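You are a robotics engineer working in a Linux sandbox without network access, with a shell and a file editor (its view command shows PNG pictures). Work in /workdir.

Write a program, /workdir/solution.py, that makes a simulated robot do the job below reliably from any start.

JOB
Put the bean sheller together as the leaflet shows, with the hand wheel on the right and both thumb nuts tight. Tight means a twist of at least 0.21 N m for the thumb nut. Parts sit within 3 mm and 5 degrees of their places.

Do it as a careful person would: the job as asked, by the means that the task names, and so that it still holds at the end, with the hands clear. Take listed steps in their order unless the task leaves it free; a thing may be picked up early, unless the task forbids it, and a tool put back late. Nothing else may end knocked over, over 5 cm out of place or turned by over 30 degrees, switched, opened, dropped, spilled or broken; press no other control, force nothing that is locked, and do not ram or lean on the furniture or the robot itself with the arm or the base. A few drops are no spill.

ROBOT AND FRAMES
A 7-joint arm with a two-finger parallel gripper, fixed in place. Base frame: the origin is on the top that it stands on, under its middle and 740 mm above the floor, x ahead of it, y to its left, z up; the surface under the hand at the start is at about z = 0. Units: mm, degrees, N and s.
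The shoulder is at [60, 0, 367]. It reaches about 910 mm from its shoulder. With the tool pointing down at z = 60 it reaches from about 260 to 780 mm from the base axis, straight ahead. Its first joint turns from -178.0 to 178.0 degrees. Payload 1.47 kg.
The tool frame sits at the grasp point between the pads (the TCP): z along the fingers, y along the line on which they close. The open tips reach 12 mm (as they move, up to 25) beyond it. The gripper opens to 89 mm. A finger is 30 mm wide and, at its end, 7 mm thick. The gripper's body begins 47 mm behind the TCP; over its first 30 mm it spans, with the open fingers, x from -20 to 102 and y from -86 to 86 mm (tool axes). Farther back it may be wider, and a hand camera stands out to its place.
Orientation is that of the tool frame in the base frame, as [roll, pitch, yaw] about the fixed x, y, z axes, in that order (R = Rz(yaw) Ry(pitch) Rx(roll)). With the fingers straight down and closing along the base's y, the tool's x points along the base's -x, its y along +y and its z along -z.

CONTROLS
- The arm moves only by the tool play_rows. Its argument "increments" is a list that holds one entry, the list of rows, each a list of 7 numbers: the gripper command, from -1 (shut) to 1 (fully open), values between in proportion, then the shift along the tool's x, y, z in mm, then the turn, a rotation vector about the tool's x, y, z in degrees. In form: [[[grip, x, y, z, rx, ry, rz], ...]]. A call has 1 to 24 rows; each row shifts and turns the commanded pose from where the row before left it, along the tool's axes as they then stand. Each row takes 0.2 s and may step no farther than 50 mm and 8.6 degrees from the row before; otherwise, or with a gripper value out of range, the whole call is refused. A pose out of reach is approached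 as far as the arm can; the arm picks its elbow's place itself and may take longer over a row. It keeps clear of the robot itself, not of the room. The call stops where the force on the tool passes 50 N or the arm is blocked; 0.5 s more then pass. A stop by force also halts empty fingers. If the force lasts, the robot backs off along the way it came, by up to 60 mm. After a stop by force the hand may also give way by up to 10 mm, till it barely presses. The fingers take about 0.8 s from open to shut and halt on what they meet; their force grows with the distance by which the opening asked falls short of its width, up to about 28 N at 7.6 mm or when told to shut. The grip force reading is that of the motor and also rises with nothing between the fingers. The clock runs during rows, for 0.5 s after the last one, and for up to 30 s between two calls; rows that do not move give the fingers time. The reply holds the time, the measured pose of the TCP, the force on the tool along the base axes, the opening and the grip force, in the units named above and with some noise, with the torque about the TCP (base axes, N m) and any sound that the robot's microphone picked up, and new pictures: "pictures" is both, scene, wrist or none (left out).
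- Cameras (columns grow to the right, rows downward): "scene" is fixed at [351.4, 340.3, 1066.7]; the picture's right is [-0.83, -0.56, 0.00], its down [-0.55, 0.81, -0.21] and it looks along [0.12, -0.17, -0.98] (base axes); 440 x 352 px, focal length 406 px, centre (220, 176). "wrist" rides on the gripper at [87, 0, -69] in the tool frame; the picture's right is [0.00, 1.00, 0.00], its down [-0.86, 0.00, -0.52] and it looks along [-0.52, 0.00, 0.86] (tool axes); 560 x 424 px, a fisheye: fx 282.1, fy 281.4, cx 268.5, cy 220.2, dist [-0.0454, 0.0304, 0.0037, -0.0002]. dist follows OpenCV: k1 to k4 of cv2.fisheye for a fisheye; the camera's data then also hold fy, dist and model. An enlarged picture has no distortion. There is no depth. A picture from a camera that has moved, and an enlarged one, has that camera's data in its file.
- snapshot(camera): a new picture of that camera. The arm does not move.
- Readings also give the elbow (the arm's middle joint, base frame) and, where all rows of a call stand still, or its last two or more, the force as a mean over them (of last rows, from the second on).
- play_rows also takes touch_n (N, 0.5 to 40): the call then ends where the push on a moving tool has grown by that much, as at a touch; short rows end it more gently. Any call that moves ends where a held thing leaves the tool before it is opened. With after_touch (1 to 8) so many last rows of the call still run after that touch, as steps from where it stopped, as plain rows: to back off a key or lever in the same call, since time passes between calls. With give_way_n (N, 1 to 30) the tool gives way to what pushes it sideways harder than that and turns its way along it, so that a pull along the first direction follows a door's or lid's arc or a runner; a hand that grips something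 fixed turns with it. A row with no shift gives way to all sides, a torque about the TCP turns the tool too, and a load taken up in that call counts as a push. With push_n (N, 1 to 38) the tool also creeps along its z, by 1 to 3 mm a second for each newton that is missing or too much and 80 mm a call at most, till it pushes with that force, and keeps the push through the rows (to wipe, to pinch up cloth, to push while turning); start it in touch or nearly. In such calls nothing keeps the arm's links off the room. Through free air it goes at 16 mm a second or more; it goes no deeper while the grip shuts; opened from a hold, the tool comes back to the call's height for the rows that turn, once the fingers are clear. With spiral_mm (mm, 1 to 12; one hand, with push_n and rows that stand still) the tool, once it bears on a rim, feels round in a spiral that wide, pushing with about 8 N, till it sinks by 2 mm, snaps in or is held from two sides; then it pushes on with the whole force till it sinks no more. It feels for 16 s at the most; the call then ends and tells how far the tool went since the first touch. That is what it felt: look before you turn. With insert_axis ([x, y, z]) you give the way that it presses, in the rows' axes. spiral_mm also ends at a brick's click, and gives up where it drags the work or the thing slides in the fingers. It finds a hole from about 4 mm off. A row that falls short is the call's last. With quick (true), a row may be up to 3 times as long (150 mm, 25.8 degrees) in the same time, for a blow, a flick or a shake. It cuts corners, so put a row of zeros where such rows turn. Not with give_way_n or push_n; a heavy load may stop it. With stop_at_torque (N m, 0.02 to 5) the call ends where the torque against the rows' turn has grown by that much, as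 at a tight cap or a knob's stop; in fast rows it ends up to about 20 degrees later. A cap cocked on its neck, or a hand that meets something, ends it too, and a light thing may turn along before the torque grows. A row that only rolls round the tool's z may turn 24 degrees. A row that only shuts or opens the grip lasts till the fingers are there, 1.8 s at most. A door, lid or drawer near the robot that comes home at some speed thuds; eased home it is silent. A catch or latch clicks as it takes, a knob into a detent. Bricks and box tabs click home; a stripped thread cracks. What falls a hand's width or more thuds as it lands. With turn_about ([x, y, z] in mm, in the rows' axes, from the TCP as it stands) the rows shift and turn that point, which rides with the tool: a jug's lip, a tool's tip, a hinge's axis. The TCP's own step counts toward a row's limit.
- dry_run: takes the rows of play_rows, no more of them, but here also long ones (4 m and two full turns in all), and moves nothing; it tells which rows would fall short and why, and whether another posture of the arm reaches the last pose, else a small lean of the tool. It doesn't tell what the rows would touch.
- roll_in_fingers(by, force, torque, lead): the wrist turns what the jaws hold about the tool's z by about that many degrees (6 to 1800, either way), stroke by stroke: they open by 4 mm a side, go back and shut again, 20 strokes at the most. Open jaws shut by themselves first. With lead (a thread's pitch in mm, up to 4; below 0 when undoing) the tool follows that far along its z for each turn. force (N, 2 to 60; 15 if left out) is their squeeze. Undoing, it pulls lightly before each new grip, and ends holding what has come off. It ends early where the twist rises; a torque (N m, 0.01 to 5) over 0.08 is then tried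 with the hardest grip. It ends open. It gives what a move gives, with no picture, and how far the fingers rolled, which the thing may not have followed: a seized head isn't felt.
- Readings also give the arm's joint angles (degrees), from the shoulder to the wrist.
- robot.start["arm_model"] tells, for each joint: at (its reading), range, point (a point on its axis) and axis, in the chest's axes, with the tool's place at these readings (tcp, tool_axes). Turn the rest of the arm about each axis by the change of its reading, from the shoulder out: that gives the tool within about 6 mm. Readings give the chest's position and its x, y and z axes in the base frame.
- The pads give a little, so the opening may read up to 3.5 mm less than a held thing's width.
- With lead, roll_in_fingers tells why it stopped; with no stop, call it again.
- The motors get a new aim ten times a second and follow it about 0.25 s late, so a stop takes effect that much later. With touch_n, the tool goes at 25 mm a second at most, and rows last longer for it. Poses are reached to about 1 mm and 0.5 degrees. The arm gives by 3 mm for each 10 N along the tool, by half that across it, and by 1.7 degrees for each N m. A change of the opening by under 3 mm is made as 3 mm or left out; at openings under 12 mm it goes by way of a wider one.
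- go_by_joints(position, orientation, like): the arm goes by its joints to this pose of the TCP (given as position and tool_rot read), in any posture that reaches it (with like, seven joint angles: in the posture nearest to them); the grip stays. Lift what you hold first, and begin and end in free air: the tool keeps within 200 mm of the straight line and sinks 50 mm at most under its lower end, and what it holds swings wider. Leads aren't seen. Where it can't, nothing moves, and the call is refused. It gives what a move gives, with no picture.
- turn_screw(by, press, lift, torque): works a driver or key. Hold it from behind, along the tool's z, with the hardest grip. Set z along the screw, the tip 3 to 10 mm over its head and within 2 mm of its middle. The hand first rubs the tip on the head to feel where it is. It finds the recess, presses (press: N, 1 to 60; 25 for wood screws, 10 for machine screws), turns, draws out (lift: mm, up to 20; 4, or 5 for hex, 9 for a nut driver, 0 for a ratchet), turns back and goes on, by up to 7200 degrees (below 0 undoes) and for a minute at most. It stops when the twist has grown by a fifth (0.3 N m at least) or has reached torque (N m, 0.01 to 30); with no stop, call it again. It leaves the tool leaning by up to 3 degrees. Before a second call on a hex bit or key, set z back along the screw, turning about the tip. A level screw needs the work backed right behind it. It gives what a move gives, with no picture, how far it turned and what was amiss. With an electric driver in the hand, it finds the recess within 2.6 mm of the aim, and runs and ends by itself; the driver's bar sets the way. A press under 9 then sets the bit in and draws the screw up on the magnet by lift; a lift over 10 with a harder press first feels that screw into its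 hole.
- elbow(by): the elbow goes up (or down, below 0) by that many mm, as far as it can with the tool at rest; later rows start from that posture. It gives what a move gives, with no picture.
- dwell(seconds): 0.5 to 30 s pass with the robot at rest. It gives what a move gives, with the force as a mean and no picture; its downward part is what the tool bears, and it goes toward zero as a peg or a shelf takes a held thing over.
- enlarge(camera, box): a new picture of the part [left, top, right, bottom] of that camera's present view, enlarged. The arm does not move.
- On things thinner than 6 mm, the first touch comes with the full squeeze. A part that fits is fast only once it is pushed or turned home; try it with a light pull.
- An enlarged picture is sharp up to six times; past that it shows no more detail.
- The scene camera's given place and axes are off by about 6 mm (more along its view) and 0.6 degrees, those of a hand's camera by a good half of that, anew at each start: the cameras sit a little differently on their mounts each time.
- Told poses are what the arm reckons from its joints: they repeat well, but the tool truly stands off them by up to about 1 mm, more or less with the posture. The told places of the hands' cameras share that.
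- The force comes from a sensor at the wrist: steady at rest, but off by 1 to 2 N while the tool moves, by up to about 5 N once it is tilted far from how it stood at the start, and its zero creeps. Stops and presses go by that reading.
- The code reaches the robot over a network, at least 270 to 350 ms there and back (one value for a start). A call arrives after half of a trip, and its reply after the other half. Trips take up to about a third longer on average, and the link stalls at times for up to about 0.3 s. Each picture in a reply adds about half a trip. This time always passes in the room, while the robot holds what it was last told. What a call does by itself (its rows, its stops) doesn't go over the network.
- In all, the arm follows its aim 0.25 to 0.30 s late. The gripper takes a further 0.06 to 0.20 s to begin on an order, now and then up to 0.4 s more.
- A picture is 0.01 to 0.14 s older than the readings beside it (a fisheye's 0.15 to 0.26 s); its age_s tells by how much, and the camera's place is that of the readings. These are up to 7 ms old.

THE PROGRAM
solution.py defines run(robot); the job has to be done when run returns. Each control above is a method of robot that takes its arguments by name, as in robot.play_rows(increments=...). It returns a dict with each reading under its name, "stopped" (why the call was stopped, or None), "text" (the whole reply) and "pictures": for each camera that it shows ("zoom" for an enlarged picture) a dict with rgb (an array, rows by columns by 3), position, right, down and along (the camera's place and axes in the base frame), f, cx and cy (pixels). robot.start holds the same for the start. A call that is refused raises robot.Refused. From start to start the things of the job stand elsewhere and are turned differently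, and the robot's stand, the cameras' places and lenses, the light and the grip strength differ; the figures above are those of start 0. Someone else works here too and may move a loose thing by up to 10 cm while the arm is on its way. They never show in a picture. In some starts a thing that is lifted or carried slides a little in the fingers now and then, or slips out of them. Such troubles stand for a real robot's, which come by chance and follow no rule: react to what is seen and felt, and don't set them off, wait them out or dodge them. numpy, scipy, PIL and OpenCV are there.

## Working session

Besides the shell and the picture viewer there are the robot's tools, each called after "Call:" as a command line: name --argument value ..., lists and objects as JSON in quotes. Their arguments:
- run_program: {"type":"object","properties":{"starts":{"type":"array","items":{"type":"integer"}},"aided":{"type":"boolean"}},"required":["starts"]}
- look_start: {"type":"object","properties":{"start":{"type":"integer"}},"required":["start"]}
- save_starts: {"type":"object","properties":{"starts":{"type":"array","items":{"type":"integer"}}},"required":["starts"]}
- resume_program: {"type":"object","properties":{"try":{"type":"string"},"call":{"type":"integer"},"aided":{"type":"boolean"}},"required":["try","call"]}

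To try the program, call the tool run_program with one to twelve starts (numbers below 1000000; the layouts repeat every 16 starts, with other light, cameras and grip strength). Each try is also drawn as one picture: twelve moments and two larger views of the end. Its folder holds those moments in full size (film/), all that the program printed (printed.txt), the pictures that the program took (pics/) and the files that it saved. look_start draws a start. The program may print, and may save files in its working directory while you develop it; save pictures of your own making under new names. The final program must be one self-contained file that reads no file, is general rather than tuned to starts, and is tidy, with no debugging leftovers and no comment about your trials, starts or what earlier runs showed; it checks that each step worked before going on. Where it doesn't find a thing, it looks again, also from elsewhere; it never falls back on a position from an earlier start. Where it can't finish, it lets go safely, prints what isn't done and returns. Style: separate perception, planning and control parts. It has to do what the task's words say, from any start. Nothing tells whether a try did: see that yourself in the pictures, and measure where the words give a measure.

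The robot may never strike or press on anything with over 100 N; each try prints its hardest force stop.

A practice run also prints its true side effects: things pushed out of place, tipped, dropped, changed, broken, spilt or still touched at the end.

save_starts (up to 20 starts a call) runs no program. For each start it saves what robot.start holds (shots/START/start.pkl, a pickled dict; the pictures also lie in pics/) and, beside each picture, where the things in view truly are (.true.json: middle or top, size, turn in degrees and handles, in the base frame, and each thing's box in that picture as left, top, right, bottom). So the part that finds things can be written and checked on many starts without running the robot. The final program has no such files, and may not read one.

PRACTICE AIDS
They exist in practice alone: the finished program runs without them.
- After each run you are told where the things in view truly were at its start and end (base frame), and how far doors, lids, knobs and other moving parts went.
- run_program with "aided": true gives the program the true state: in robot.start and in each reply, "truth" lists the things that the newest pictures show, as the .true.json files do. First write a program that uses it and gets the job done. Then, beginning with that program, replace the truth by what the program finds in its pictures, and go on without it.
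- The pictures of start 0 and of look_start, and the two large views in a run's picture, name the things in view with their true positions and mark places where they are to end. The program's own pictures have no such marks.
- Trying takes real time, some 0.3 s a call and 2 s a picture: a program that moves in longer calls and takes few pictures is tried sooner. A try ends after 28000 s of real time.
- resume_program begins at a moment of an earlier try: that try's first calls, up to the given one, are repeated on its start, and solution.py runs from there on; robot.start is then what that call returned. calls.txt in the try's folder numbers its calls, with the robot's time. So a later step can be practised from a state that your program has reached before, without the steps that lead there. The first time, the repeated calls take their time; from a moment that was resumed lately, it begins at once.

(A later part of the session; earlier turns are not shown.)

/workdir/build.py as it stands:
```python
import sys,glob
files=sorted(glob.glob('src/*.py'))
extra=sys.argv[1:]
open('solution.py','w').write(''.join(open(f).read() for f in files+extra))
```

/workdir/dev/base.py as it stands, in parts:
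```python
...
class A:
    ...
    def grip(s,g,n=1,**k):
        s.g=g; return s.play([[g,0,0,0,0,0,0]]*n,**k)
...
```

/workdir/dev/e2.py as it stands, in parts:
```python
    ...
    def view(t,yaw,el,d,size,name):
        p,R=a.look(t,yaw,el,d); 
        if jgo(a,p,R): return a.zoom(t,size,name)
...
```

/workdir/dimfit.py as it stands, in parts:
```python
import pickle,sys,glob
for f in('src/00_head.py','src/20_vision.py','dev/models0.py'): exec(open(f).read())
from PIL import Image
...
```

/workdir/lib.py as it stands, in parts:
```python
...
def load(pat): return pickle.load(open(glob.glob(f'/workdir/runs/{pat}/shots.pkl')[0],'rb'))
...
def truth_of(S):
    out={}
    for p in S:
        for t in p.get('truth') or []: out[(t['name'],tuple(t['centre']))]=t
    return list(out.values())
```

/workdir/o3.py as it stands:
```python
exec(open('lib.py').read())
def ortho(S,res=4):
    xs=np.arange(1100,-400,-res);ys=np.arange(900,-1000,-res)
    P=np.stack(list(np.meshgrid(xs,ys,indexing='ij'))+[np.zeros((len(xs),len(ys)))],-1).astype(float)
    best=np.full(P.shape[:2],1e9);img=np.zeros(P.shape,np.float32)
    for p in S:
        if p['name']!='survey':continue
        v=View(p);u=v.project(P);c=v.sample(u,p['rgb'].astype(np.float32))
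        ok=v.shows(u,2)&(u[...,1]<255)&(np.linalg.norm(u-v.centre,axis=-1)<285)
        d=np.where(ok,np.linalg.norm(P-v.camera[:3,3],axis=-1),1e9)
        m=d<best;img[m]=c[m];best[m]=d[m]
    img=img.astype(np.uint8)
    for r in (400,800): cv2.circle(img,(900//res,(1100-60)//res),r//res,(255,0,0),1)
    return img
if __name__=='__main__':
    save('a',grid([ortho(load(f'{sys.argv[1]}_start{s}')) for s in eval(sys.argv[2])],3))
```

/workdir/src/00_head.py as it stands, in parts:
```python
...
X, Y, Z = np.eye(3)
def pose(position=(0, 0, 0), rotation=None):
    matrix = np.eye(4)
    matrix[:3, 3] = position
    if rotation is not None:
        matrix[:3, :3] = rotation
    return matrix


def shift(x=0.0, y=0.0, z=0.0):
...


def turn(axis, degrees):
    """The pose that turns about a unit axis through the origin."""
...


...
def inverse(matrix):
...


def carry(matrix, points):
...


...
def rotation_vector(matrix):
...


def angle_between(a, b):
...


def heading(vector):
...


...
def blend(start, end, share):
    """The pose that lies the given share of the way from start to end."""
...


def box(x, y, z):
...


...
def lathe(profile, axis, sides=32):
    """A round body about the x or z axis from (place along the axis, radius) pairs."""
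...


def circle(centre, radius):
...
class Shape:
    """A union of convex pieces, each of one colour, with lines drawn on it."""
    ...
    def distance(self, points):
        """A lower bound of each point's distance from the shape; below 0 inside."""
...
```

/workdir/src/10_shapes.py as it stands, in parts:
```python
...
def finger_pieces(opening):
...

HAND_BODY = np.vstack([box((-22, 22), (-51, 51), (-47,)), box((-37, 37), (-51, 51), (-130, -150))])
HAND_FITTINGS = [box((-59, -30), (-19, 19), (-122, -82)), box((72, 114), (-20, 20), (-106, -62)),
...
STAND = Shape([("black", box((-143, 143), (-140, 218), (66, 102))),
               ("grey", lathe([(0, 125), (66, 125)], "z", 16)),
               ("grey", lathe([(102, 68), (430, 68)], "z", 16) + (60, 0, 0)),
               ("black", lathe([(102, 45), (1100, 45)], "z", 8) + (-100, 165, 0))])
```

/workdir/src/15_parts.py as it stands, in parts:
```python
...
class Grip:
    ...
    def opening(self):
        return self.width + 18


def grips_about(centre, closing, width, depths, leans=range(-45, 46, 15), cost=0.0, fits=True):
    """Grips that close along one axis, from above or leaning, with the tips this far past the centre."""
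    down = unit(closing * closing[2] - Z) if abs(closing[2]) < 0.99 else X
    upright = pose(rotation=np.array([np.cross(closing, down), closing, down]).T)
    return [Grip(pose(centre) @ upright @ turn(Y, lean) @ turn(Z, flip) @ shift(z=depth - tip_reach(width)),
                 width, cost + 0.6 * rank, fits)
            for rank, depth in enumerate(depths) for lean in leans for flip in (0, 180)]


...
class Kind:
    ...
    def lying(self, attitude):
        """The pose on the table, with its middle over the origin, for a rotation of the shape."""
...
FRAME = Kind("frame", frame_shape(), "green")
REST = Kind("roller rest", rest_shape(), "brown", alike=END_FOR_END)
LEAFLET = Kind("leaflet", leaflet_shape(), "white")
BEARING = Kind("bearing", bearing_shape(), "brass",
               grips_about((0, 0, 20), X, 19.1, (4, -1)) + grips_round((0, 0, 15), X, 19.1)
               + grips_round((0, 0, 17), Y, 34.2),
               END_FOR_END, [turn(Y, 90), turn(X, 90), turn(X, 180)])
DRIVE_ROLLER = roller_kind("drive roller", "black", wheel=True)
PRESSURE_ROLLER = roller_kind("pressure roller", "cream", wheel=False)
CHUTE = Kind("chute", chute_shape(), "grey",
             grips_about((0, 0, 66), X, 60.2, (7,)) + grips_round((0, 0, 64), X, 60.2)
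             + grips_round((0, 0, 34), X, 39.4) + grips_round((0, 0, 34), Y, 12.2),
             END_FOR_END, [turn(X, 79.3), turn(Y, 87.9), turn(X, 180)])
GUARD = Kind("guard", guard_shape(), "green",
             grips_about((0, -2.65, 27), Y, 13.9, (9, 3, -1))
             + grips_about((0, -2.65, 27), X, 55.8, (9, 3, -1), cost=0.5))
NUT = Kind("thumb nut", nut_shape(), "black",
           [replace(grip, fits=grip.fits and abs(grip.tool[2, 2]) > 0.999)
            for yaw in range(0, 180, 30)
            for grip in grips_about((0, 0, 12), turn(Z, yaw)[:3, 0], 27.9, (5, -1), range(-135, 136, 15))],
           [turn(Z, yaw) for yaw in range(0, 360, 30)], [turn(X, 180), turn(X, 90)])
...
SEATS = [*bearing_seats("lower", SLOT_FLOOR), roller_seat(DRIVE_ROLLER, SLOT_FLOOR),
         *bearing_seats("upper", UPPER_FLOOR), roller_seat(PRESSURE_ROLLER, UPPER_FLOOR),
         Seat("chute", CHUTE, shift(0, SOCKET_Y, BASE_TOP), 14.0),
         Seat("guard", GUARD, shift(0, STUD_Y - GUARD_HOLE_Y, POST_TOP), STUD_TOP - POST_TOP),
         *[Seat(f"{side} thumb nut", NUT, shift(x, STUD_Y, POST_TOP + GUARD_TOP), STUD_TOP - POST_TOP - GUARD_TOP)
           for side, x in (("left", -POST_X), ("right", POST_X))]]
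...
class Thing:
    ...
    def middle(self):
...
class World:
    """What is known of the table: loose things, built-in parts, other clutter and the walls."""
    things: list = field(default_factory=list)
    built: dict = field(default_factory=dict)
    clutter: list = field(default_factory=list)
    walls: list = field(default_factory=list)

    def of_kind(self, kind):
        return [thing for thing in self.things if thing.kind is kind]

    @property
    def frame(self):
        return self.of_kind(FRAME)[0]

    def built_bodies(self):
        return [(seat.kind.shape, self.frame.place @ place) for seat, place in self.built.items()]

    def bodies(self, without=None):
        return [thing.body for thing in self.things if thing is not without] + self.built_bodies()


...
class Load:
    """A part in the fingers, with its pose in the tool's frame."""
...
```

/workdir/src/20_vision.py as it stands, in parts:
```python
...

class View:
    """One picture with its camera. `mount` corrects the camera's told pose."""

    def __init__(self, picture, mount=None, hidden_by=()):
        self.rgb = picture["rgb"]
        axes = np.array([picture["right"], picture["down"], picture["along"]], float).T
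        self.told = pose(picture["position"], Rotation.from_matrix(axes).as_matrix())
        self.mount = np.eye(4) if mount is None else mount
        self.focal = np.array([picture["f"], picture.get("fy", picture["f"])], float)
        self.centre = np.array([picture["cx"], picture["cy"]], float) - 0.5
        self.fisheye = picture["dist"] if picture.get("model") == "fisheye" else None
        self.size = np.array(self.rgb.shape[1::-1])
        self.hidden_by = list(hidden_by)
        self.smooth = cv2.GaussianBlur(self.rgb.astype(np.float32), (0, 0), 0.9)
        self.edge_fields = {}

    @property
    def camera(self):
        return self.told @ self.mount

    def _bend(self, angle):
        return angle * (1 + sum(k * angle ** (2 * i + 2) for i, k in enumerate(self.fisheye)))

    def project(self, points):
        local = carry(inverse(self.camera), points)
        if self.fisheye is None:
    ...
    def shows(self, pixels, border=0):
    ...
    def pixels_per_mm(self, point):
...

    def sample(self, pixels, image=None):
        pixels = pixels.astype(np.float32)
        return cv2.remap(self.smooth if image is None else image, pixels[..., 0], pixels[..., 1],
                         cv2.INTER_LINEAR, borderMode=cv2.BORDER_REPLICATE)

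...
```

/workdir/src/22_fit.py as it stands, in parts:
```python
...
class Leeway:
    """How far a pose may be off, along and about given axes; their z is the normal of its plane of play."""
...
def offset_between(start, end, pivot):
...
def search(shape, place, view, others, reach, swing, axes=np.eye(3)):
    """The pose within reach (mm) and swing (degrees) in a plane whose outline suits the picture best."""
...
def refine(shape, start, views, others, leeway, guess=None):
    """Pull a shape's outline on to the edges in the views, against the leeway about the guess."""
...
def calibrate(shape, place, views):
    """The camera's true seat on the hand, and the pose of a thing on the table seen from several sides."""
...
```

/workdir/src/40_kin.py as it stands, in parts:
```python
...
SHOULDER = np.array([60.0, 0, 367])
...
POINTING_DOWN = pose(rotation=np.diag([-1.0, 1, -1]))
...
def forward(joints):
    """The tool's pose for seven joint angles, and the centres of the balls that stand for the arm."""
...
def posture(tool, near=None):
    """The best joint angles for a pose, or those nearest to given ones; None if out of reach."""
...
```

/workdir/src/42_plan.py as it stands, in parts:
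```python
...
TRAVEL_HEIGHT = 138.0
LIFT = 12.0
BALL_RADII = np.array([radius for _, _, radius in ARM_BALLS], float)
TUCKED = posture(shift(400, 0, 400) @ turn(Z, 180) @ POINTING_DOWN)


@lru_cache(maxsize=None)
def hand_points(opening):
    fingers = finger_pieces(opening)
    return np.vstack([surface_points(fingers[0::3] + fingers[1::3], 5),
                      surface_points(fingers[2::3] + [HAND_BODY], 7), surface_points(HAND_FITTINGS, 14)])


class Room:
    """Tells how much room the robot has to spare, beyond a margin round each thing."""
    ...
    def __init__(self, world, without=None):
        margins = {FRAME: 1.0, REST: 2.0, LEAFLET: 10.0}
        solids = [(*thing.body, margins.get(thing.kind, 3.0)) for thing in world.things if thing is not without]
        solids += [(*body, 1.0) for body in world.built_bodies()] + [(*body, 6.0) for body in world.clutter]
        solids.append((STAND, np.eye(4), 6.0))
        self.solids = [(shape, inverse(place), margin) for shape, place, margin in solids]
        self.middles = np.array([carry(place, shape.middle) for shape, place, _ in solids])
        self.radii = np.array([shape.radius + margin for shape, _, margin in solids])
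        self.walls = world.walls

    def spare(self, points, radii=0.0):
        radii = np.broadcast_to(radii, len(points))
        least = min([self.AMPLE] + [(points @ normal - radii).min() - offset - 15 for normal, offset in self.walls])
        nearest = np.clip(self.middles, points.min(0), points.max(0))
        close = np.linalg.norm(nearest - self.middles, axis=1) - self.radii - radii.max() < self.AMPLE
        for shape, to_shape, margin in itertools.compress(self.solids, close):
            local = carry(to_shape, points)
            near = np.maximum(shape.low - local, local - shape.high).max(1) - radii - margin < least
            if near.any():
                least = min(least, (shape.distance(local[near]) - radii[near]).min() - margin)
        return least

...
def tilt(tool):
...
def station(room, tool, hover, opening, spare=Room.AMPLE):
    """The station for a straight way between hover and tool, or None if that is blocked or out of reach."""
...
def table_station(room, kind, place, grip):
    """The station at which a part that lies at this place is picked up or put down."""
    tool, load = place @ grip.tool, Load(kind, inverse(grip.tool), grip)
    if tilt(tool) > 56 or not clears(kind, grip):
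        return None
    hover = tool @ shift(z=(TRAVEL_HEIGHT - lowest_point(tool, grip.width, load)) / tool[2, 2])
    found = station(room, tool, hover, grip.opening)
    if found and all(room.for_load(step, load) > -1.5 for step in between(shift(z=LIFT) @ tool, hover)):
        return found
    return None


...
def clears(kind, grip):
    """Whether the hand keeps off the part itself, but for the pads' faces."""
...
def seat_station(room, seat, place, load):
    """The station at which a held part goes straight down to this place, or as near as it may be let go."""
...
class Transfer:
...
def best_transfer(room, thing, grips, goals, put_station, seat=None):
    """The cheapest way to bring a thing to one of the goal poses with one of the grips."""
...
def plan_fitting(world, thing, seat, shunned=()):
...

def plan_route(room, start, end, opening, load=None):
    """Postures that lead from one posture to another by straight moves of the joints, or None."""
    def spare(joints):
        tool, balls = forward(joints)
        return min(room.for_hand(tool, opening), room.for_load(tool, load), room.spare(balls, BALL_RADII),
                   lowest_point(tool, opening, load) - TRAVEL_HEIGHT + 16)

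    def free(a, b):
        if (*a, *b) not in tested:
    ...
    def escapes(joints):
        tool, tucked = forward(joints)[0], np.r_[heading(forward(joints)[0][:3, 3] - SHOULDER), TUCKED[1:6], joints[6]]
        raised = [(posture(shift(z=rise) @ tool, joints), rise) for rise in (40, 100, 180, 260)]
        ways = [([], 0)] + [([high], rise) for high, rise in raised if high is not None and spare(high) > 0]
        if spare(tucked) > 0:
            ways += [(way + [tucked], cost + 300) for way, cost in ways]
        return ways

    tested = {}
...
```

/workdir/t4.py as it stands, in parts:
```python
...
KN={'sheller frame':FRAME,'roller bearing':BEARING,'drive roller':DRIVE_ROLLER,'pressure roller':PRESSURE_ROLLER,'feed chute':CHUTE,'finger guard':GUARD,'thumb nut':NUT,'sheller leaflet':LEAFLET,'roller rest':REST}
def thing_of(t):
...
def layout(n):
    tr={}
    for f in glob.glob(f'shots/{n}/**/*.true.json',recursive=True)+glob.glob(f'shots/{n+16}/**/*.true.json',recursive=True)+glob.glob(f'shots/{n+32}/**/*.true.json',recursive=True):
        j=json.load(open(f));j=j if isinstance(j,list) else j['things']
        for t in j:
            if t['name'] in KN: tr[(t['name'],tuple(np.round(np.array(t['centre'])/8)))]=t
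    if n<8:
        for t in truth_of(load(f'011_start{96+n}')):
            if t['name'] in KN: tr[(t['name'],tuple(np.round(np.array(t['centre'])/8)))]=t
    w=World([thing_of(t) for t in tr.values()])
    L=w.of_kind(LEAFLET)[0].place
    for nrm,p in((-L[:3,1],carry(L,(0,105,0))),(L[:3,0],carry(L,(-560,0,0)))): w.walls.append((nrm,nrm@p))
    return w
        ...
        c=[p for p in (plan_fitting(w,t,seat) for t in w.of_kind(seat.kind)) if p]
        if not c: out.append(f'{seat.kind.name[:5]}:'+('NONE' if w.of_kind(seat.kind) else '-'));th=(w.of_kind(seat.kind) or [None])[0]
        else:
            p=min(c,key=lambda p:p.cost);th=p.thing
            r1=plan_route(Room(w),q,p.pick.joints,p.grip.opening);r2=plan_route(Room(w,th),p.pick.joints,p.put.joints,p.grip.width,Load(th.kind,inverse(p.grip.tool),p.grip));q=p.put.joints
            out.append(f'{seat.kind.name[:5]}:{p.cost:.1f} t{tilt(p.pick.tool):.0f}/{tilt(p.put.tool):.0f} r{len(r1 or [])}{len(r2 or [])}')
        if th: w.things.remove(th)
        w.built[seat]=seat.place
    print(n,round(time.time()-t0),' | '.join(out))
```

```bash
cd /workdir && python3 - <<'E'
s=open('t4.py').read()
a=s.index("    tr={}");b=s.index("    L=w.of_kind")
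s=s[:a]+"""    w=World([thing_of(t) for t in truth_of(load(f'01[14]_start{96+n}')) if t['name'] in KN])
"""+s[b:]
open('t4.py','w').write(s)
E
python3 t4.py "range(8)" > v/o1.txt & python3 t4.py "range(8,16)" > v/o2.txt; wait; cat v/o1.txt v/o2.txt; python3 o3.py 014 "range(104,112)"
```

```text
0 5 beari:1.0 t0/0 r22 | beari:1.1 t0/0 r11 | drive:1.7 t20/0 r11 | beari:0.4 t0/0 r11 | beari:3.8 t0/0 r22 | press:0.2 t0/0 r11 | chute:0.8 t0/0 r22 | guard:4.4 t30/30 r13 | thumb:NONE | thumb:NONE
1 4 beari:1.1 t0/0 r42 | beari:1.1 t0/0 r11 | drive:1.3 t20/0 r11 | beari:NONE | beari:NONE | press:0.2 t0/0 r22 | chute:0.8 t0/0 r22 | guard:0.4 t0/0 r11 | thumb:0.9 t0/0 r43 | thumb:2.1 t0/0 r11
2 7 beari:1.2 t0/0 r11 | beari:2.1 t15/15 r12 | drive:4.2 t20/20 r11 | beari:0.7 t0/0 r12 | beari:7.5 t15/15 r11 | press:2.0 t15/15 r22 | chute:2.1 t15/15 r22 | guard:1.4 t15/15 r22 | thumb:0.7 t0/0 r12 | thumb:NONE
3 4 beari:1.1 t0/0 r11 | beari:1.1 t0/0 r12 | drive:0.7 t0/0 r11 | beari:0.8 t0/0 r22 | beari:5.6 t15/15 r23 | press:0.5 t0/0 r11 | chute:3.0 t15/15 r21 | guard:0.5 t0/0 r24 | thumb:0.9 t0/0 r22 | thumb:0.8 t0/0 r11
4 3 beari:1.1 t0/0 r21 | beari:1.1 t0/0 r11 | drive:3.6 t21/15 r12 | beari:0.9 t0/0 r22 | beari:6.2 t0/0 r11 | press:0.1 t0/0 r11 | chute:0.9 t0/0 r22 | guard:5.3 t30/30 r12 | thumb:0.9 t0/0 r21 | thumb:NONE
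5 13 beari:4.1 t30/30 r22 | beari:1.1 t0/0 r22 | drive:NONE | beari:4.9 t30/30 r22 | beari:5.6 t0/0 r12 | press:1.6 t0/20 r21 | chute:0.9 t0/0 r22 | guard:2.0 t15/15 r33 | thumb:8.6 t0/0 r12 | thumb:NONE
6 5 beari:1.1 t0/0 r12 | beari:1.2 t15/15 r21 | drive:1.1 t0/20 r22 | beari:3.0 t15/15 r12 | beari:NONE | press:1.6 t0/20 r12 | chute:0.9 t0/0 r22 | guard:2.2 t15/15 r11 | thumb:0.7 t0/0 r11 | thumb:NONE
7 5 beari:1.1 t0/0 r22 | beari:1.2 t0/0 r21 | drive:1.0 t20/0 r13 | beari:0.7 t0/0 r12 | beari:4.1 t0/0 r11 | press:0.1 t0/0 r11 | chute:0.9 t0/0 r11 | guard:11.6 t45/45 r13 | thumb:0.7 t0/0 r22 | thumb:0.9 t0/0 r21
8 8 beari:1.1 t0/0 r22 | beari:1.1 t0/0 r22 | drive:NONE | beari:1.4 t0/0 r11 | beari:5.1 t0/0 r11 | press:1.6 t20/0 r11 | chute:0.7 t0/0 r11 | guard:0.2 t0/0 r22 | thumb:0.7 t0/0 r12 | thumb:0.8 t0/0 r21
9 2 beari:1.1 t0/0 r11 | beari:1.1 t0/0 r11 | drive:1.4 t22/0 r32 | beari:0.7 t0/0 r11 | beari:3.8 t0/0 r12 | press:0.2 t0/0 r22 | chute:0.6 t0/0 r11 | guard:0.3 t0/0 r22 | thumb:0.8 t0/0 r22 | thumb:1.3 t0/0 r22
10 5 beari:1.1 t0/0 r22 | beari:1.1 t0/0 r22 | drive:2.3 t15/15 r12 | beari:0.8 t0/0 r33 | beari:4.0 t0/0 r21 | press:1.3 t20/0 r22 | chute:0.9 t0/0 r11 | guard:6.7 t30/30 r22 | thumb:0.8 t0/0 r23 | thumb:2.0 t0/0 r12
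11 7 beari:1.1 t0/0 r11 | beari:1.2 t0/0 r22 | drive:NONE | beari:3.3 t15/15 r42 | beari:17.5 t30/30 r21 | press:1.6 t20/0 r12 | chute:1.9 t0/0 r11 | guard:0.1 t0/0 r22 | thumb:0.6 t0/0 r22 | thumb:0.9 t0/0 r21
12 8 beari:1.1 t0/0 r21 | beari:2.4 t15/15 r22 | drive:1.8 t20/20 r11 | beari:0.5 t0/0 r11 | beari:6.3 t15/15 r12 | press:1.5 t0/20 r11 | chute:6.7 t0/0 r22 | guard:1.4 t15/15 r21 | thumb:0.9 t0/0 r11 | thumb:NONE
13 6 beari:1.1 t0/0 r22 | beari:2.6 t15/15 r12 | drive:1.8 t20/0 r12 | beari:0.7 t0/0 r11 | beari:7.1 t15/15 r11 | press:0.8 t20/0 r12 | chute:0.6 t0/0 r22 | guard:0.3 t0/0 r11 | thumb:0.8 t0/0 r12 | thumb:0.9 t0/0 r11
14 4 beari:1.1 t0/0 r21 | beari:1.1 t0/0 r11 | drive:1.3 t20/0 r11 | beari:0.8 t0/0 r11 | beari:5.8 t15/15 r12 | press:0.1 t0/0 r11 | chute:0.6 t0/0 r11 | guard:1.9 t15/15 r23 | thumb:1.4 t0/0 r12 | thumb:NONE
15 4 beari:1.1 t0/0 r21 | beari:1.1 t0/0 r11 | drive:1.6 t20/0 r11 | beari:0.5 t0/0 r11 | beari:3.7 t0/0 r11 | press:1.5 t20/0 r11 | chute:0.8 t0/0 r11 | guard:0.2 t0/0 r23 | thumb:0.9 t0/0 r11 | thumb:0.9 t0/0 r13
```

View /workdir/v/a.png

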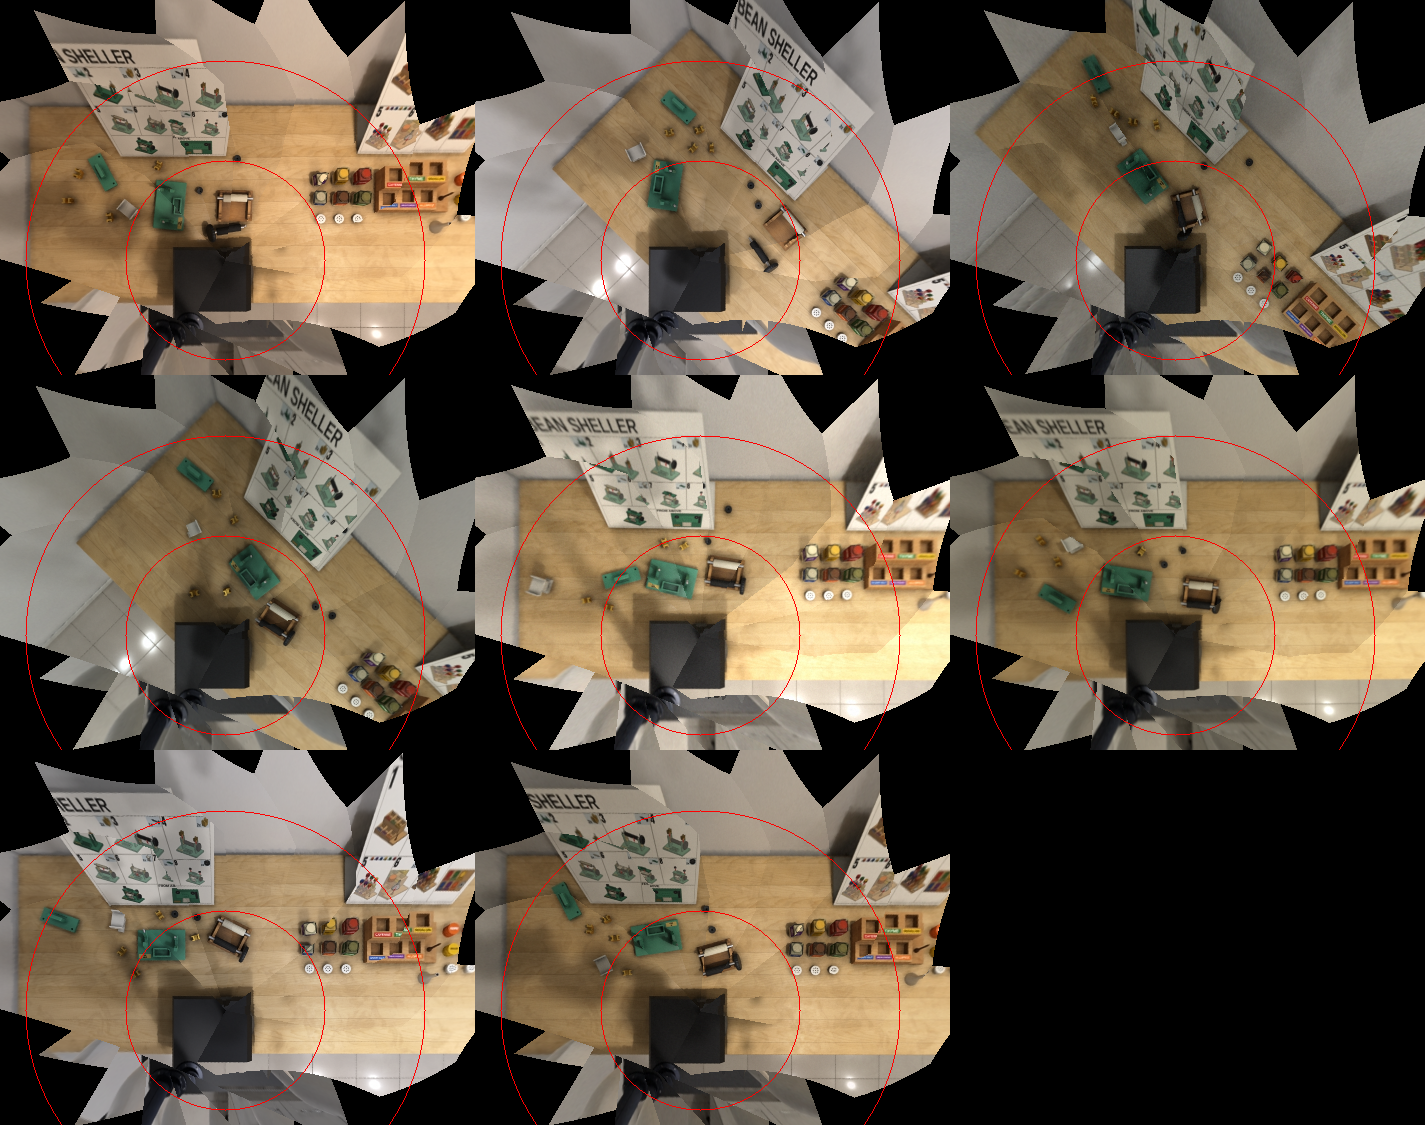

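```bash
cd /workdir && python3 - <<'E'
s=open('src/42_plan.py').read()
s=s.replace('''def plan_route(''','''def free_spots(world, room, thing):
    """Spots in easy reach with room for the part and for the hand above it, the nearer ones first."""
    spots = []
    for radius, bearing in itertools.product(range(280, 601, 30), range(-90, 91, 5)):
        spot = carry(pose(SHOULDER * X) @ turn(Z, bearing), radius * X)
        if all(spot @ normal - offset > 90 for normal, offset in world.table_edges):
            low = room.spare(np.array([spot + 20 * Z]), max(thing.kind.shape.radius, 30) + 20)
            high = room.spare(circle(spot + 110 * Z, 75), 25)
            if min(low, high) > 0:
                way = np.linalg.norm(spot - thing.middle) + np.linalg.norm(spot - world.frame.middle)
                spots.append((0.1 * way - 3 * (low + high) + 0.3 * abs(radius - 400), spot))
    chosen = []
    for _, spot in sorted(spots, key=lambda entry: entry[0]):
        if all(np.linalg.norm(spot - other) > 70 for other in chosen + [thing.middle]):
            chosen.append(spot)
    return chosen[:3]


def plan_setting_down(world, thing, shunned=()):
    """Move a part that can't be built in as it lies to a free spot, as near to upright as one move allows."""
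    room, kind = Room(world, thing), thing.kind
    grips = [grip for grip in kind.grips if grip not in shunned]
    leaning = angle_between(thing.place[:3, 2], Z)
    attitudes = [kind.upright] + [fallen for fallen in kind.fallen if angle_between(fallen[:3, 2], Z) < leaning - 45]
    for attitude, spot in itertools.product(attitudes, free_spots(world, room, thing)):
        goals = [pose(spot) @ turn(Z, yaw) @ kind.lying(attitude) @ same
                 for yaw in range(0, 360, 45) for same in kind.alike if abs(same[2, 2]) < 0.999 or same[0, 0] > 0.999]
        transfer = best_transfer(room, thing, grips, goals, lambda goal, grip: table_station(room, kind, goal, grip))
        if transfer:
            return transfer
    return None


def plan_route(''')
open('src/42_plan.py','w').write(s)
s=open('src/15_parts.py').read()
s=s.replace("    walls: list = field(default_factory=list)\n","    table_edges: list = field(default_factory=list)\n    walls: list = field(default_factory=list)\n")
open('src/15_parts.py','w').write(s)
s=open('t4.py').read()
s=s.replace("    return w\n","    w.table_edges=w.walls+[(L[:3,1],L[:3,1]@carry(L,(0,-690,0)))]\n    return w\n")
s=s.replace("""        if not c: out.append(""","""        if not c:
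            t1=time.time();c2=[p for p in (plan_setting_down(w,t) for t in w.of_kind(seat.kind)) if p]
            if c2:
                p=min(c2,key=lambda p:p.cost);out.append(f'[STAGE {p.cost:.1f} t{tilt(p.pick.tool):.0f} {p.goal[:2,3].round()} {time.time()-t1:.0f}s]');p.thing.place=p.goal;c=[p for p in [plan_fitting(w,p.thing,seat)] if p]
        if not c: out.append(""")
s=s.replace("' | '.join(out)","' | '.join(o for o in out if 'NONE' in o or 'STAGE' in o or float(o.split(':')[1].split()[0])>6)")
open('t4.py','w').write(s)
E
python3 t4.py "(0,1,2,4,5)" > v/o1.txt & python3 t4.py "(6,8,11,12,14)" > v/o2.txt; wait; cat v/o1.txt v/o2.txt
```

```text
0 6 [STAGE 1.3 t15 [ 366. -257.] 1s] | [STAGE 1.6 t15 [ 366. -257.] 0s]
1 9 [STAGE 2.7 t15 [164. 386.] 1s] | beari:NONE
2 13 beari:7.5 t15/15 r11 | [STAGE 1.3 t0 [ 406. -200.] 1s] | thumb:NONE
4 5 beari:6.2 t0/0 r11 | [STAGE 1.6 t15 [ 343. -283.] 0s]
5 18 drive:NONE | thumb:8.6 t0/0 r12 | [STAGE 1.4 t15 [ 446. -104.] 0s]
6 9 [STAGE 4.5 t15 [365.  54.] 1s] | beari:8.0 t30/30 r21 | [STAGE 0.2 t0 [  60. -370.] 0s] | thumb:NONE
8 15 drive:NONE
11 12 [STAGE 6.8 t45 [359. 257.] 3s] | beari:17.5 t30/30 r21
12 8 beari:6.3 t15/15 r12 | chute:6.7 t0/0 r22 | [STAGE 1.5 t15 [ 450. -182.] 1s] | thumb:NONE
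14 5 thumb:NONE
```

```bash
cd /workdir && cat > t5.py <<'E'
exec(open('t4.py').read().split("if __name__")[0])
def why(w,th,tool,opening):
    out={}
    pts=carry(tool,hand_points(round(opening)));loc=hand_points(round(opening))
    q=posture(tool)
    sol=[(t.kind.name,)+t.body for t in w.things if t is not th]+[(s.name,)+b for s,b in zip(w.built,w.built_bodies())]+[('stand',STAND,np.eye(4))]
    out['table']=pts[:,2].min()+8
    for n,sh,T in sol:
        d=sh.distance(carry(inverse(T),pts));out[f'{n}{loc[d.argmin()].round().astype(int).tolist()}']=d.min()
        if q is not None:
            d=sh.distance(carry(inverse(T),forward(q)[1]))-BALL_RADII;out[f'{n} ball{d.argmin()}']=d.min()
    k=sorted(out,key=out.get)
    return out[k[0]],[(a,round(float(out[a]),1)) for a in k[:2]],q
def top(w,th,tools,n=3):
    r=[(why(w,th,T,o),T) for T,o in tools if tilt(T)<56]
    for need in (True,False):
        rr=sorted([x for x in r if (x[0][2] is not None)==need],key=lambda x:-x[0][0])[:n if need else 1]
        for (d,k,q),T in rr: print('   ',k,'z',T[:3,2],'x',T[:3,0],None if q is None else q.round(0))
def upto(n,idx,keep):
    w=layout(n)
    for seat in SEATS[:idx]:
        w.built[seat]=seat.place
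        c=[t for t in w.of_kind(seat.kind) if not keep(t)]
        if c: w.things.remove(c[0])
    return w
if __name__=='__main__':
  for n,idx,xy in((14,9,(443,197)),(1,4,(154,94)),(5,2,None),(8,2,None)):
    keep=lambda t:xy is not None and np.linalg.norm(t.middle[:2]-xy)<10
    w=upto(n,idx,keep);k=SEATS[idx].kind;th=[t for t in w.of_kind(k) if keep(t) or xy is None][0]
    print(n,'pick',th.middle,heading(th.place[:,0]));top(w,th,[(th.place@g.tool,g.opening) for g in k.grips if clears(k,g)])
  for n in(2,6,12):
    w=upto(n,9,lambda t:0);s=SEATS[9];print(n,'put',(w.frame.place@s.place)[:3,3])
    top(w,None,[(w.frame.place@s.place@turn(Z,a)@NUT.grips[18].tool,36) for a in range(0,360,15)])
E
python3 t5.py
```

```text
14 pick [443. 197.   9.] 114.00000000000001
    [('leaflet[-16, -30, 23]', 9.1), ('guard[15, 75, -59]', 11.5)] z [ 0.  0. -1.] x [-0.59 -0.81  0.  ] [ 29.  30.  -1. 135.   2.  15. 152.]
    [('leaflet[114, 20, -62]', 8.4), ('guard[-15, -75, -59]', 11.5)] z [ 0.  0. -1.] x [0.59 0.81 0.  ] [ 27.  30.   0. 135.   0.  15. -27.]
    [('guard[-15, 75, -59]', 7.9), ('leaflet[15, -75, -47]', 8.2)] z [ 0.  0. -1.] x [ 0.41 -0.91  0.  ] [ 27.  30.   0. 135.   0.  15.  93.]
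1 pick [154.  94.  14.] 48.00000000000001
    [('stand[15, -70, -46]', -6.2), ('table', 18.5)] z [-0.53  0.47 -0.71] x [-0.53  0.47  0.71] [ -51.   31.   37.  166.    6.   29. -157.]
    [('stand[-15, 70, -46]', -6.2), ('roller rest[114, 12, -97]', -2.4)] z [-0.53  0.47 -0.71] x [ 0.53 -0.47 -0.71] [ -7.  23.   7. 163.  45.  38.  -4.]
    [('stand[15, -70, -46]', -6.2), ('table', 13.5)] z [-0.53  0.47 -0.71] x [-0.53  0.47  0.71] [ -51.   33.   35.  166.    4.   28. -155.]
5 pick [ 127.   -178.     21.59] -119.0
    [('roller rest[-16, 28, 14]', 5.6), ('table', 9.7)] z [ 0.5   0.41 -0.76] x [0.17 0.81 0.55] [-103.   23.    7.  157.   41.   39.  152.]
    [('roller rest[-16, 28, 9]', 5.6), ('table', 5.9)] z [ 0.5   0.41 -0.76] x [0.17 0.81 0.55] [-101.   24.    6.  157.   44.   39.  151.]
    [('stand[-22, 51, -47]', 5.3), ('table', 7.0)] z [ 0.5   0.41 -0.76] x [-0.17 -0.81 -0.55] [-100.   23.    7.  159.   46.   37.  -31.]
    [('stand[-13, 39, -290]', -58.2), ('roller rest[10, -30, 23]', 2.8)] z [ 0.1  -0.5  -0.86] x [-0.52 -0.76  0.38] None
8 pick [190.   -13.    21.59] 94.0
    [('roller rest[16, -30, 23]', 3.9), ('stand[-2, 70, -43]', 4.8)] z [-0.35  0.11 -0.93] x [ 0.07 -0.99 -0.15] [-13.  10.   3. 173.   7.  18.  67.]
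    [('roller rest[-16, 30, 23]', 3.9), ('stand[5, -70, -43]', 4.6)] z [-0.35  0.11 -0.93] x [-0.07  0.99  0.15] [ -13.   10.    3.  173.    7.   18. -113.]
    [('stand[-15, 70, -43]', 2.7), ('roller rest[-16, -30, 23]', 4.7)] z [-0.32 -0.15 -0.94] x [ 0.16 -0.98  0.1 ] [  2.  10.  -7. 174. -32.  17. 109.]
    [('stand[-9, 46, -239]', -62.3), ('table', 14.0)] z [ 0.34 -0.1  -0.94] x [-0.02 -0.99  0.1 ] None
2 put [297.59  47.54 114.5 ]
    [('stand ball3', -5.5), ('guard[2, 32, 11]', 2.5)] z [ 0.  0. -1.] x [-1.   -0.09  0.  ] [  26.  -24.  -20.  174.  -16.   29. -163.]
    [('stand ball3', -5.8), ('guard[-6, 32, 11]', 2.5)] z [ 0.  0. -1.] x [-0.94 -0.34  0.  ] [ -1. -23.  17. 174.  14.  29. 162.]
    [('stand ball3', -6.3), ('guard[8, 32, 6]', 4.2)] z [ 0.  0. -1.] x [-0.98  0.17  0.  ] [  15.  -23.   -6.  174.   -5.   29. -156.]
6 put [256.39 -73.38 114.5 ]
    [('stand ball3', -29.6), ('guard[8, -32, 6]', 4.1)] z [ 0.  0. -1.] x [-0.67 -0.74  0.  ] [-44. -37.  37. 179.  36.  37.  89.]
    [('stand ball3', -29.6), ('guard[-8, -30, 6]', 4.2)] z [ 0.  0. -1.] x [-1.   -0.05  0.  ] [-44. -37.  37. 179.  36.  37. 134.]
    [('stand ball3', -29.6), ('guard[-4, -32, 15]', 3.0)] z [ 0.  0. -1.] x [-0.95 -0.31  0.  ] [-44. -37.  37. 179.  36.  37. 119.]
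12 put [303.33  50.93 114.5 ]
    [('stand ball3', 1.2), ('guard[2, 32, 11]', 2.5)] z [ 0.  0. -1.] x [-1.   -0.05  0.  ] [  25.  -22.  -18.  173.  -14.   29. -162.]
    [('stand ball3', 1.0), ('guard[-6, 32, 11]', 2.5)] z [ 0.  0. -1.] x [-0.95 -0.31  0.  ] [ -4. -22.  21. 173.  16.  29. 163.]
    [('stand ball3', 0.4), ('guard[8, 32, 6]', 4.2)] z [ 0.  0. -1.] x [-0.98  0.21  0.  ] [  14.  -21.   -3.  173.   -2.   28. -155.]
```

```bash
cd /workdir && python3 - <<'E'
s=open('src/42_plan.py').read()
s=s.replace("LEAFLET: 10.0}","LEAFLET: 4.0}").replace("solids.append((STAND, np.eye(4), 6.0))","solids += [(STAND, np.eye(4), 2.0), (ARM_BASE, np.eye(4), 2.0)]")
s=s.replace("""            local = carry(to_shape, points)
""","""            if shape is ARM_BASE and radii.any():
                continue
            local = carry(to_shape, points)
""")
s=s.replace("> 56","> STEEPEST").replace("< 56","< STEEPEST").replace("LIFT = 12.0\n","LIFT = 12.0\nSTEEPEST = 62.0\n")
s=s.replace("""    found = station(room, tool, hover, grip.opening)
    if found and all(""","""    found = station(room, tool, hover, grip.opening)
    if found and all(""")
open('src/42_plan.py','w').write(s)
s=open('src/10_shapes.py').read()
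a=s.index("STAND = ")
s=s[:a]+'''STAND = Shape([("black", box((-139, 139), (-137, 214), (68, 101))),
               ("grey", lathe([(0, 125), (68, 125)], "z", 16)),
               ("black", lathe([(101, 48), (1100, 48)], "z", 12) + (-100, 165, 0))])
ARM_BASE = Shape([("white", lathe([(101, 68), (430, 68)], "z", 16) + (60, 0, 0))])
'''
open('src/10_shapes.py','w').write(s)
s=open('src/15_parts.py').read()
s=s.replace("leans=range(-45, 46, 15)","leans=(-60, -45, -30, -20, -10, 0, 10, 20, 30, 45, 60)").replace("return self.width + 18","return self.width + 14")
open('src/15_parts.py','w').write(s)
E
sed -i 's/<56/<62/' t5.py; python3 t4.py "(1,2,5,6)" > v/o1.txt & python3 t4.py "(8,11,12,14)" > v/o2.txt; wait; cat v/o1.txt v/o2.txt
```

```text
1 5 beari:13.0 t45/45 r42 | beari:NONE
2 5 
5 11 drive:6.3 t20/10 r22 | thumb:8.6 t0/0 r12
6 7 [STAGE 4.5 t15 [365.  54.] 1s]
8 6 
11 5 beari:11.5 t10/10 r11
12 5 [STAGE 1.3 t15 [ 450. -182.] 0s]
14 4 
```

```bash
cd /workdir && python3 - <<'E'
s=open('src/20_vision.py').read()
a=s.index("class View:");b=s.index("    @property\n    def camera")
s=s[:a]+'''class Camera:
    """A camera's lens and told pose; `mount` corrects the latter."""

    def __init__(self, picture, mount=None):
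        axes = np.array([picture["right"], picture["down"], picture["along"]], float).T
        self.told = pose(picture["position"], Rotation.from_matrix(axes).as_matrix())
        self.mount = np.eye(4) if mount is None else mount
        self.focal = np.array([picture["f"], picture.get("fy", picture["f"])], float)
        self.centre = np.array([picture["cx"], picture["cy"]], float) - 0.5
        self.fisheye = picture["dist"] if picture.get("model") == "fisheye" else None
        self.size = np.array(picture["rgb"].shape[1::-1])

'''+s[b:]
s=s.replace('''    def sample(self, pixels, image=None):''','''
class View(Camera):
    """A picture with its camera, and the (shape, pose) pairs of the hand that block the view."""

    def __init__(self, picture, mount=None, hidden_by=()):
        super().__init__(picture, mount)
        self.rgb = picture["rgb"]
        self.hidden_by = list(hidden_by)
        self.smooth = cv2.GaussianBlur(self.rgb.astype(np.float32), (0, 0), 0.9)
        self.edge_fields = {}

    def sample(self, pixels, image=None):''')
open('src/20_vision.py','w').write(s)
s=open('src/10_shapes.py').read()
s=s.replace('''HAND_BODY =''','''@lru_cache(maxsize=None)
def hand_shape(opening):
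    return Shape([("black", piece) for piece in finger_pieces(opening) + [HAND_BODY]])


HAND_BODY =''')
open('src/10_shapes.py','w').write(s)
E
cat > src/50_arm.py <<'E'


# --------------------------------------------------------------------------
# Control: the arm, the fingers and the hand camera
# --------------------------------------------------------------------------

class Trouble(Exception):
    """A step did not work."""


class Arm:
    """Moves the robot and keeps its readings; `aim` is the pose that it was last told."""
    FULL_OPENING = 88.8

    def __init__(self, robot):
        self.robot, self.command = robot, 1.0
        self._note(robot.start)
        self.aim = self.tool
        self.camera = Camera(robot.start["pictures"]["wrist"])
        self.camera_on_tool = inverse(self.tool) @ self.camera.told

    def _note(self, reply):
        self.tool = pose(reply["position"], Rotation.from_euler("xyz", reply["tool_rot"], degrees=True).as_matrix())
        self.joints = np.array(reply["joint angles"], float)
        self.opening, self.stopped, self.reply = reply["grip_width"], reply["stopped"], reply

    def _arrive(self, reply, target):
        """Note a move's end and tell whether it got to its target."""
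        self._note(reply)
        miss = offset_between(target, self.tool, target[:3, 3])
        there = not self.stopped and np.linalg.norm(miss[:3]) < 2.5 and np.linalg.norm(miss[3:]) < np.radians(1.5)
        self.aim = target if there else self.tool
        return there

    def _rows(self, start, target, step):
        swing = np.degrees(rotation_vector(inverse(start) @ target))
        way = target[:3, 3] - start[:3, 3]
        count = int(max(np.linalg.norm(way) / step, np.linalg.norm(swing) / 6)) + 1
        return [[self.command, *(way / count @ blend(start, target, i / count)[:3, :3]).tolist(),
                 *(swing / count).tolist()] for i in range(count)]

    def line(self, target, step=30.0, **options):
        """Go straight to a pose, in rows no longer than `step`."""
        start, rows = self.aim, self._rows(self.aim, target, step)
        for first in range(0, len(rows), 24):
            reply = self.robot.play_rows(increments=[rows[first:first + 24]], **options)
            if not self._arrive(reply, blend(start, target, min((first + 24) / len(rows), 1))):
                return False
        return True

    def swing(self, joints):
        """Go to a posture by the joints, or along the same way by rows if that is refused."""
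        target = forward(joints)[0]
        try:
            reply = self.robot.go_by_joints(
                position=target[:3, 3].tolist(), like=joints.tolist(),
                orientation=Rotation.from_matrix(target[:3, :3]).as_euler("xyz", degrees=True).tolist())
        except self.robot.Refused:
            way = np.linspace(self.joints, joints, int(np.abs(joints - self.joints).max() / 25) + 2)[1:]
            return all(self.line(forward(step)[0]) for step in way)
        return self._arrive(reply, target)

    def open_to(self, width):
        self.command = float(np.clip(2 * width / self.FULL_OPENING - 1, -1, 1))
        self._note(self.robot.play_rows(increments=[[[self.command, 0, 0, 0, 0, 0, 0]]]))

    def shut(self):
        self.open_to(0)

    def roll(self, **options):
        reply = self.robot.roll_in_fingers(**options)
        self._note(reply)
        self.aim, self.command = self.tool, 2 * self.opening / self.FULL_OPENING - 1
        return reply["text"]

    def _view(self, reply, name):
        self._note(reply)
        return View(reply["pictures"][name], self.camera.mount, [(hand_shape(round(self.opening)), self.tool)])

    def look(self):
        return self._view(self.robot.snapshot(camera="wrist"), "wrist")

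    def look_closely(self, points, margin):
        """An enlarged picture of these points and the margin (mm) round them, or None if they are out of view."""
        camera = self.camera
        camera.told = self.tool @ self.camera_on_tool
        pixels = camera.project(points)
        middle = (pixels.min(0) + pixels.max(0)) / 2
        if not camera.shows(middle, 5):
            return None
        half = np.maximum(np.ptp(pixels, axis=0) / 2 + margin * camera.pixels_per_mm(points.mean(0)), 35)
        corners = np.r_[np.maximum(middle - half, 0), np.minimum(middle + half, camera.size)]
        return self._view(self.robot.enlarge(camera="wrist", box=corners.astype(int).tolist()), "zoom")
E
cat > dev/job0.py <<'E'


import pickle,traceback,time
np.set_printoptions(suppress=True,precision=2,linewidth=170)
KN={'sheller frame':FRAME,'roller bearing':BEARING,'drive roller':DRIVE_ROLLER,'pressure roller':PRESSURE_ROLLER,'feed chute':CHUTE,'finger guard':GUARD,'thumb nut':NUT,'sheller leaflet':LEAFLET,'roller rest':REST}
def PT(t,z=0): return shift(t['centre'][0],t['centre'][1],z)@turn(Z,t['yaw'])
def thing_of(t):
    k=KN[t['name']];c=t['centre']
    if k is DRIVE_ROLLER: T=PT(t,36)@shift(-8) if c[2]>33 else PT(t)@k.lying(k.upright)
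    elif k is PRESSURE_ROLLER: T=PT(t,c[2])
    else: T=PT(t)
    return Thing(k,T)
LOG=open('log.txt','w');SHOTS=[]
def log(*a): print(*a,file=LOG,flush=True)
def six(a,b,axes=np.eye(3),pivot=None):
    d=offset_between(a,b,a[:3,3] if pivot is None else pivot);return np.r_[d[:3]@axes,np.degrees(d[3:]@axes)].round(2)
class Tap:
    def __init__(s,r): s.r=r;s.start=r.start;s.Refused=r.Refused;s.n=0
    def __getattr__(s,name):
        def f(**k):
            try: r=getattr(s.r,name)(**k)
            except s.r.Refused as e: log('   REFUSED',name,e);raise
            s.n+=1
            for p in r.get('pictures',{}).values(): SHOTS.append(dict(p,call=s.n,truth=r.get('truth'),position_=r['position'],tool_rot=r['tool_rot'],opening=r['grip_width']))
            if r['stopped'] or name=='roll_in_fingers': log('   #',s.n,name,{a:b for a,b in k.items() if a!='increments'},r['stopped'],r['force'],r['text'] if name=='roll_in_fingers' else '')
            return r
        return f
class Job:
    def __init__(s,robot): s.arm=Arm(robot);s.world=World();s.load=None;s.robot=robot
    def travel(s,joints,without=None):
        a=s.arm;r=plan_route(Room(s.world,without),a.joints,joints,a.opening,s.load)
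        if r is None: raise Trouble('no route')
        for q in r:
            if not a.swing(q): log('swing short',a.joints,q,six(forward(q)[0],a.tool))
    def survey(s):
        a=s.arm;a.line(shift(0,0,400-a.tool[2,3])@a.tool);tr={}
        for az in range(-98,71,42):
            a.swing(posture(shift(60,0,0)@turn(Z,az)@shift(330,0,400)@turn(Z,90)@POINTING_DOWN));a.look()
            for t in a.reply['truth']:
                if t['name'] in KN: tr[(t['name'],tuple(t['centre']))]=t
        w=s.world;w.things=[thing_of(t) for t in tr.values()];L=w.of_kind(LEAFLET)[0].place
        for nrm,p in((-L[:3,1],carry(L,(0,105,0))),(L[:3,0],carry(L,(-560,0,0)))): w.walls.append((nrm,nrm@p))
        w.table_edges=w.walls+[(L[:3,1],L[:3,1]@carry(L,(0,-690,0)))]
        F=w.frame;az=heading(F.middle-SHOULDER);V=[]
        for j7,z in((120,330),(0,300),(-120,330)):
            s.travel(posture(pose(F.middle*[1,1,0]+[0,0,z])@turn(Z,az+180-j7)@POINTING_DOWN))
            V.append(a.look_closely(carry(F.place,FRAME.shape.corners),12))
        a.camera.mount,F.place=calibrate(FRAME.shape,F.place,V)
        log('mount',six(np.eye(4),a.camera.mount))
    def held(s): return [(s.load.kind.shape,s.arm.tool@s.load.place)] if s.load else []
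    def measure(s,th):
        sh=th.kind.shape;v=s.arm.look_closely(carry(th.place,sh.corners),14);o=s.world.bodies(th)+s.held()
        f=refine(sh,search(sh,th.place,v,o,9,6),[v],o,Leeway((5,5,.6),(.15,.15,5)))
        log(' measure',th.kind.name,len(SHOTS)-1,six(th.place,f.place,th.place[:3,:3]),round(f.support,2));th.place=f.place
    def measure_load(s):
        a,l=s.arm,s.load;sh=l.kind.shape;v=a.look_closely(carry(a.tool@l.place,sh.corners),12);ax=a.tool[:3,[2,0,1]];g=a.tool@l.place
        f=refine(sh,search(sh,g,v,(),6,8,ax),[v],(),Leeway((4,4,.5),(.7,.7,4),ax))
        log(' load',len(SHOTS)-1,six(g,f.place,a.tool[:3,:3]),round(f.support,2));l.place=inverse(a.tool)@f.place
    def pick(s,t):
        a=s.arm;th=t.thing
        s.travel(t.pick.joints);a.open_to(t.grip.opening);s.measure(th)
        tool=th.place@t.grip.tool
        a.line(tool@shift(z=-35));ok=a.line(tool,10,touch_n=5);a.shut()
        log(' grip',ok,a.opening,six(tool,a.tool),a.reply['force'])
        s.load=Load(th.kind,inverse(t.grip.tool),t.grip);s.world.things.remove(th)
        a.line(shift(z=LIFT)@tool,6);a.line(t.pick.hover);log(' lifted',a.opening,a.reply['force'])
    def insert(s,t):
        a,w,seat=s.arm,s.world,t.seat;rel=inverse(w.frame.place)@t.goal
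        s.travel(t.put.joints);s.measure_load();s.measure(w.frame)
        goal=w.frame.place@rel;st=seat_station(Room(w),seat,goal,s.load);F=w.frame.place[:3,:3]
        fall=(st.tool@s.load.place)[2,3]-goal[2,3]
        err=lambda: six(goal,a.tool@s.load.place,F)
        a.line(st.hover);a.line(shift(z=seat.entry+4-fall)@st.tool);log(' entry',err(),'fall',round(fall,1))
        s.measure_load();s.measure(w.frame)
        goal=w.frame.place@rel;T=goal@inverse(s.load.place);log(' now',err())
        a.line(shift(z=seat.entry+4)@T);log(' aligned',err())
        ok=a.line(shift(z=fall-(1 if fall<.5 else 0))@T,5,touch_n=5);log(' down',ok,err(),a.reply['force'])
        if seat.kind is NUT:
            for i in range(4):
                txt=a.roll(by=1800,force=15,torque=0.3,lead=1.0);log(' roll',err(),a.opening,a.joints)
                if 'twist' in txt or 'torque' in txt.split('moment')[0]: break
        elif err()[2]>fall+2:
            a._note(s.robot.play_rows(increments=[[[a.command,0,0,0,0,0,0]]*3],push_n=8,spiral_mm=3,insert_axis=(-Z@a.tool[:3,:3]).tolist()));a.aim=a.tool;log(' spiral',err(),a.reply['text'])
        a.open_to(s.load.grip.width+8);s.load=None
        a.line(shift(z=st.hover[2,3]-a.aim[2,3])@a.aim)
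        s.measure(w.frame);goal=w.frame.place@rel
        sh=seat.kind.shape;v=a.look_closely(carry(goal,sh.corners),14);o=w.bodies()
        f=refine(sh,goal,[v],o,Leeway((1,1,1),(2,2,2)));log(' check',len(SHOTS)-1,six(goal,f.place,F),round(f.support,2))
        w.built[seat]=rel
    def run(s):
        s.survey()
        for seat in SEATS:
            c=[p for p in (plan_fitting(s.world,t,seat) for t in s.world.of_kind(seat.kind)) if p];t=min(c,key=lambda p:p.cost)
            log(seat.name,'call',s.robot.n,t.thing.middle,round(t.cost,1),round(tilt(t.pick.tool)),t.pick.joints.round(),t.put.joints.round())
            s.pick(t);s.insert(t)
def run(robot):
    try: Job(Tap(robot)).run()
    except Exception: log(traceback.format_exc()[-1200:]);print('crash')
    pickle.dump(SHOTS,open('shots.pkl','wb'))
E
python3 build.py dev/job0.py && python3 -c "import solution"
```

```text
(no output)
```

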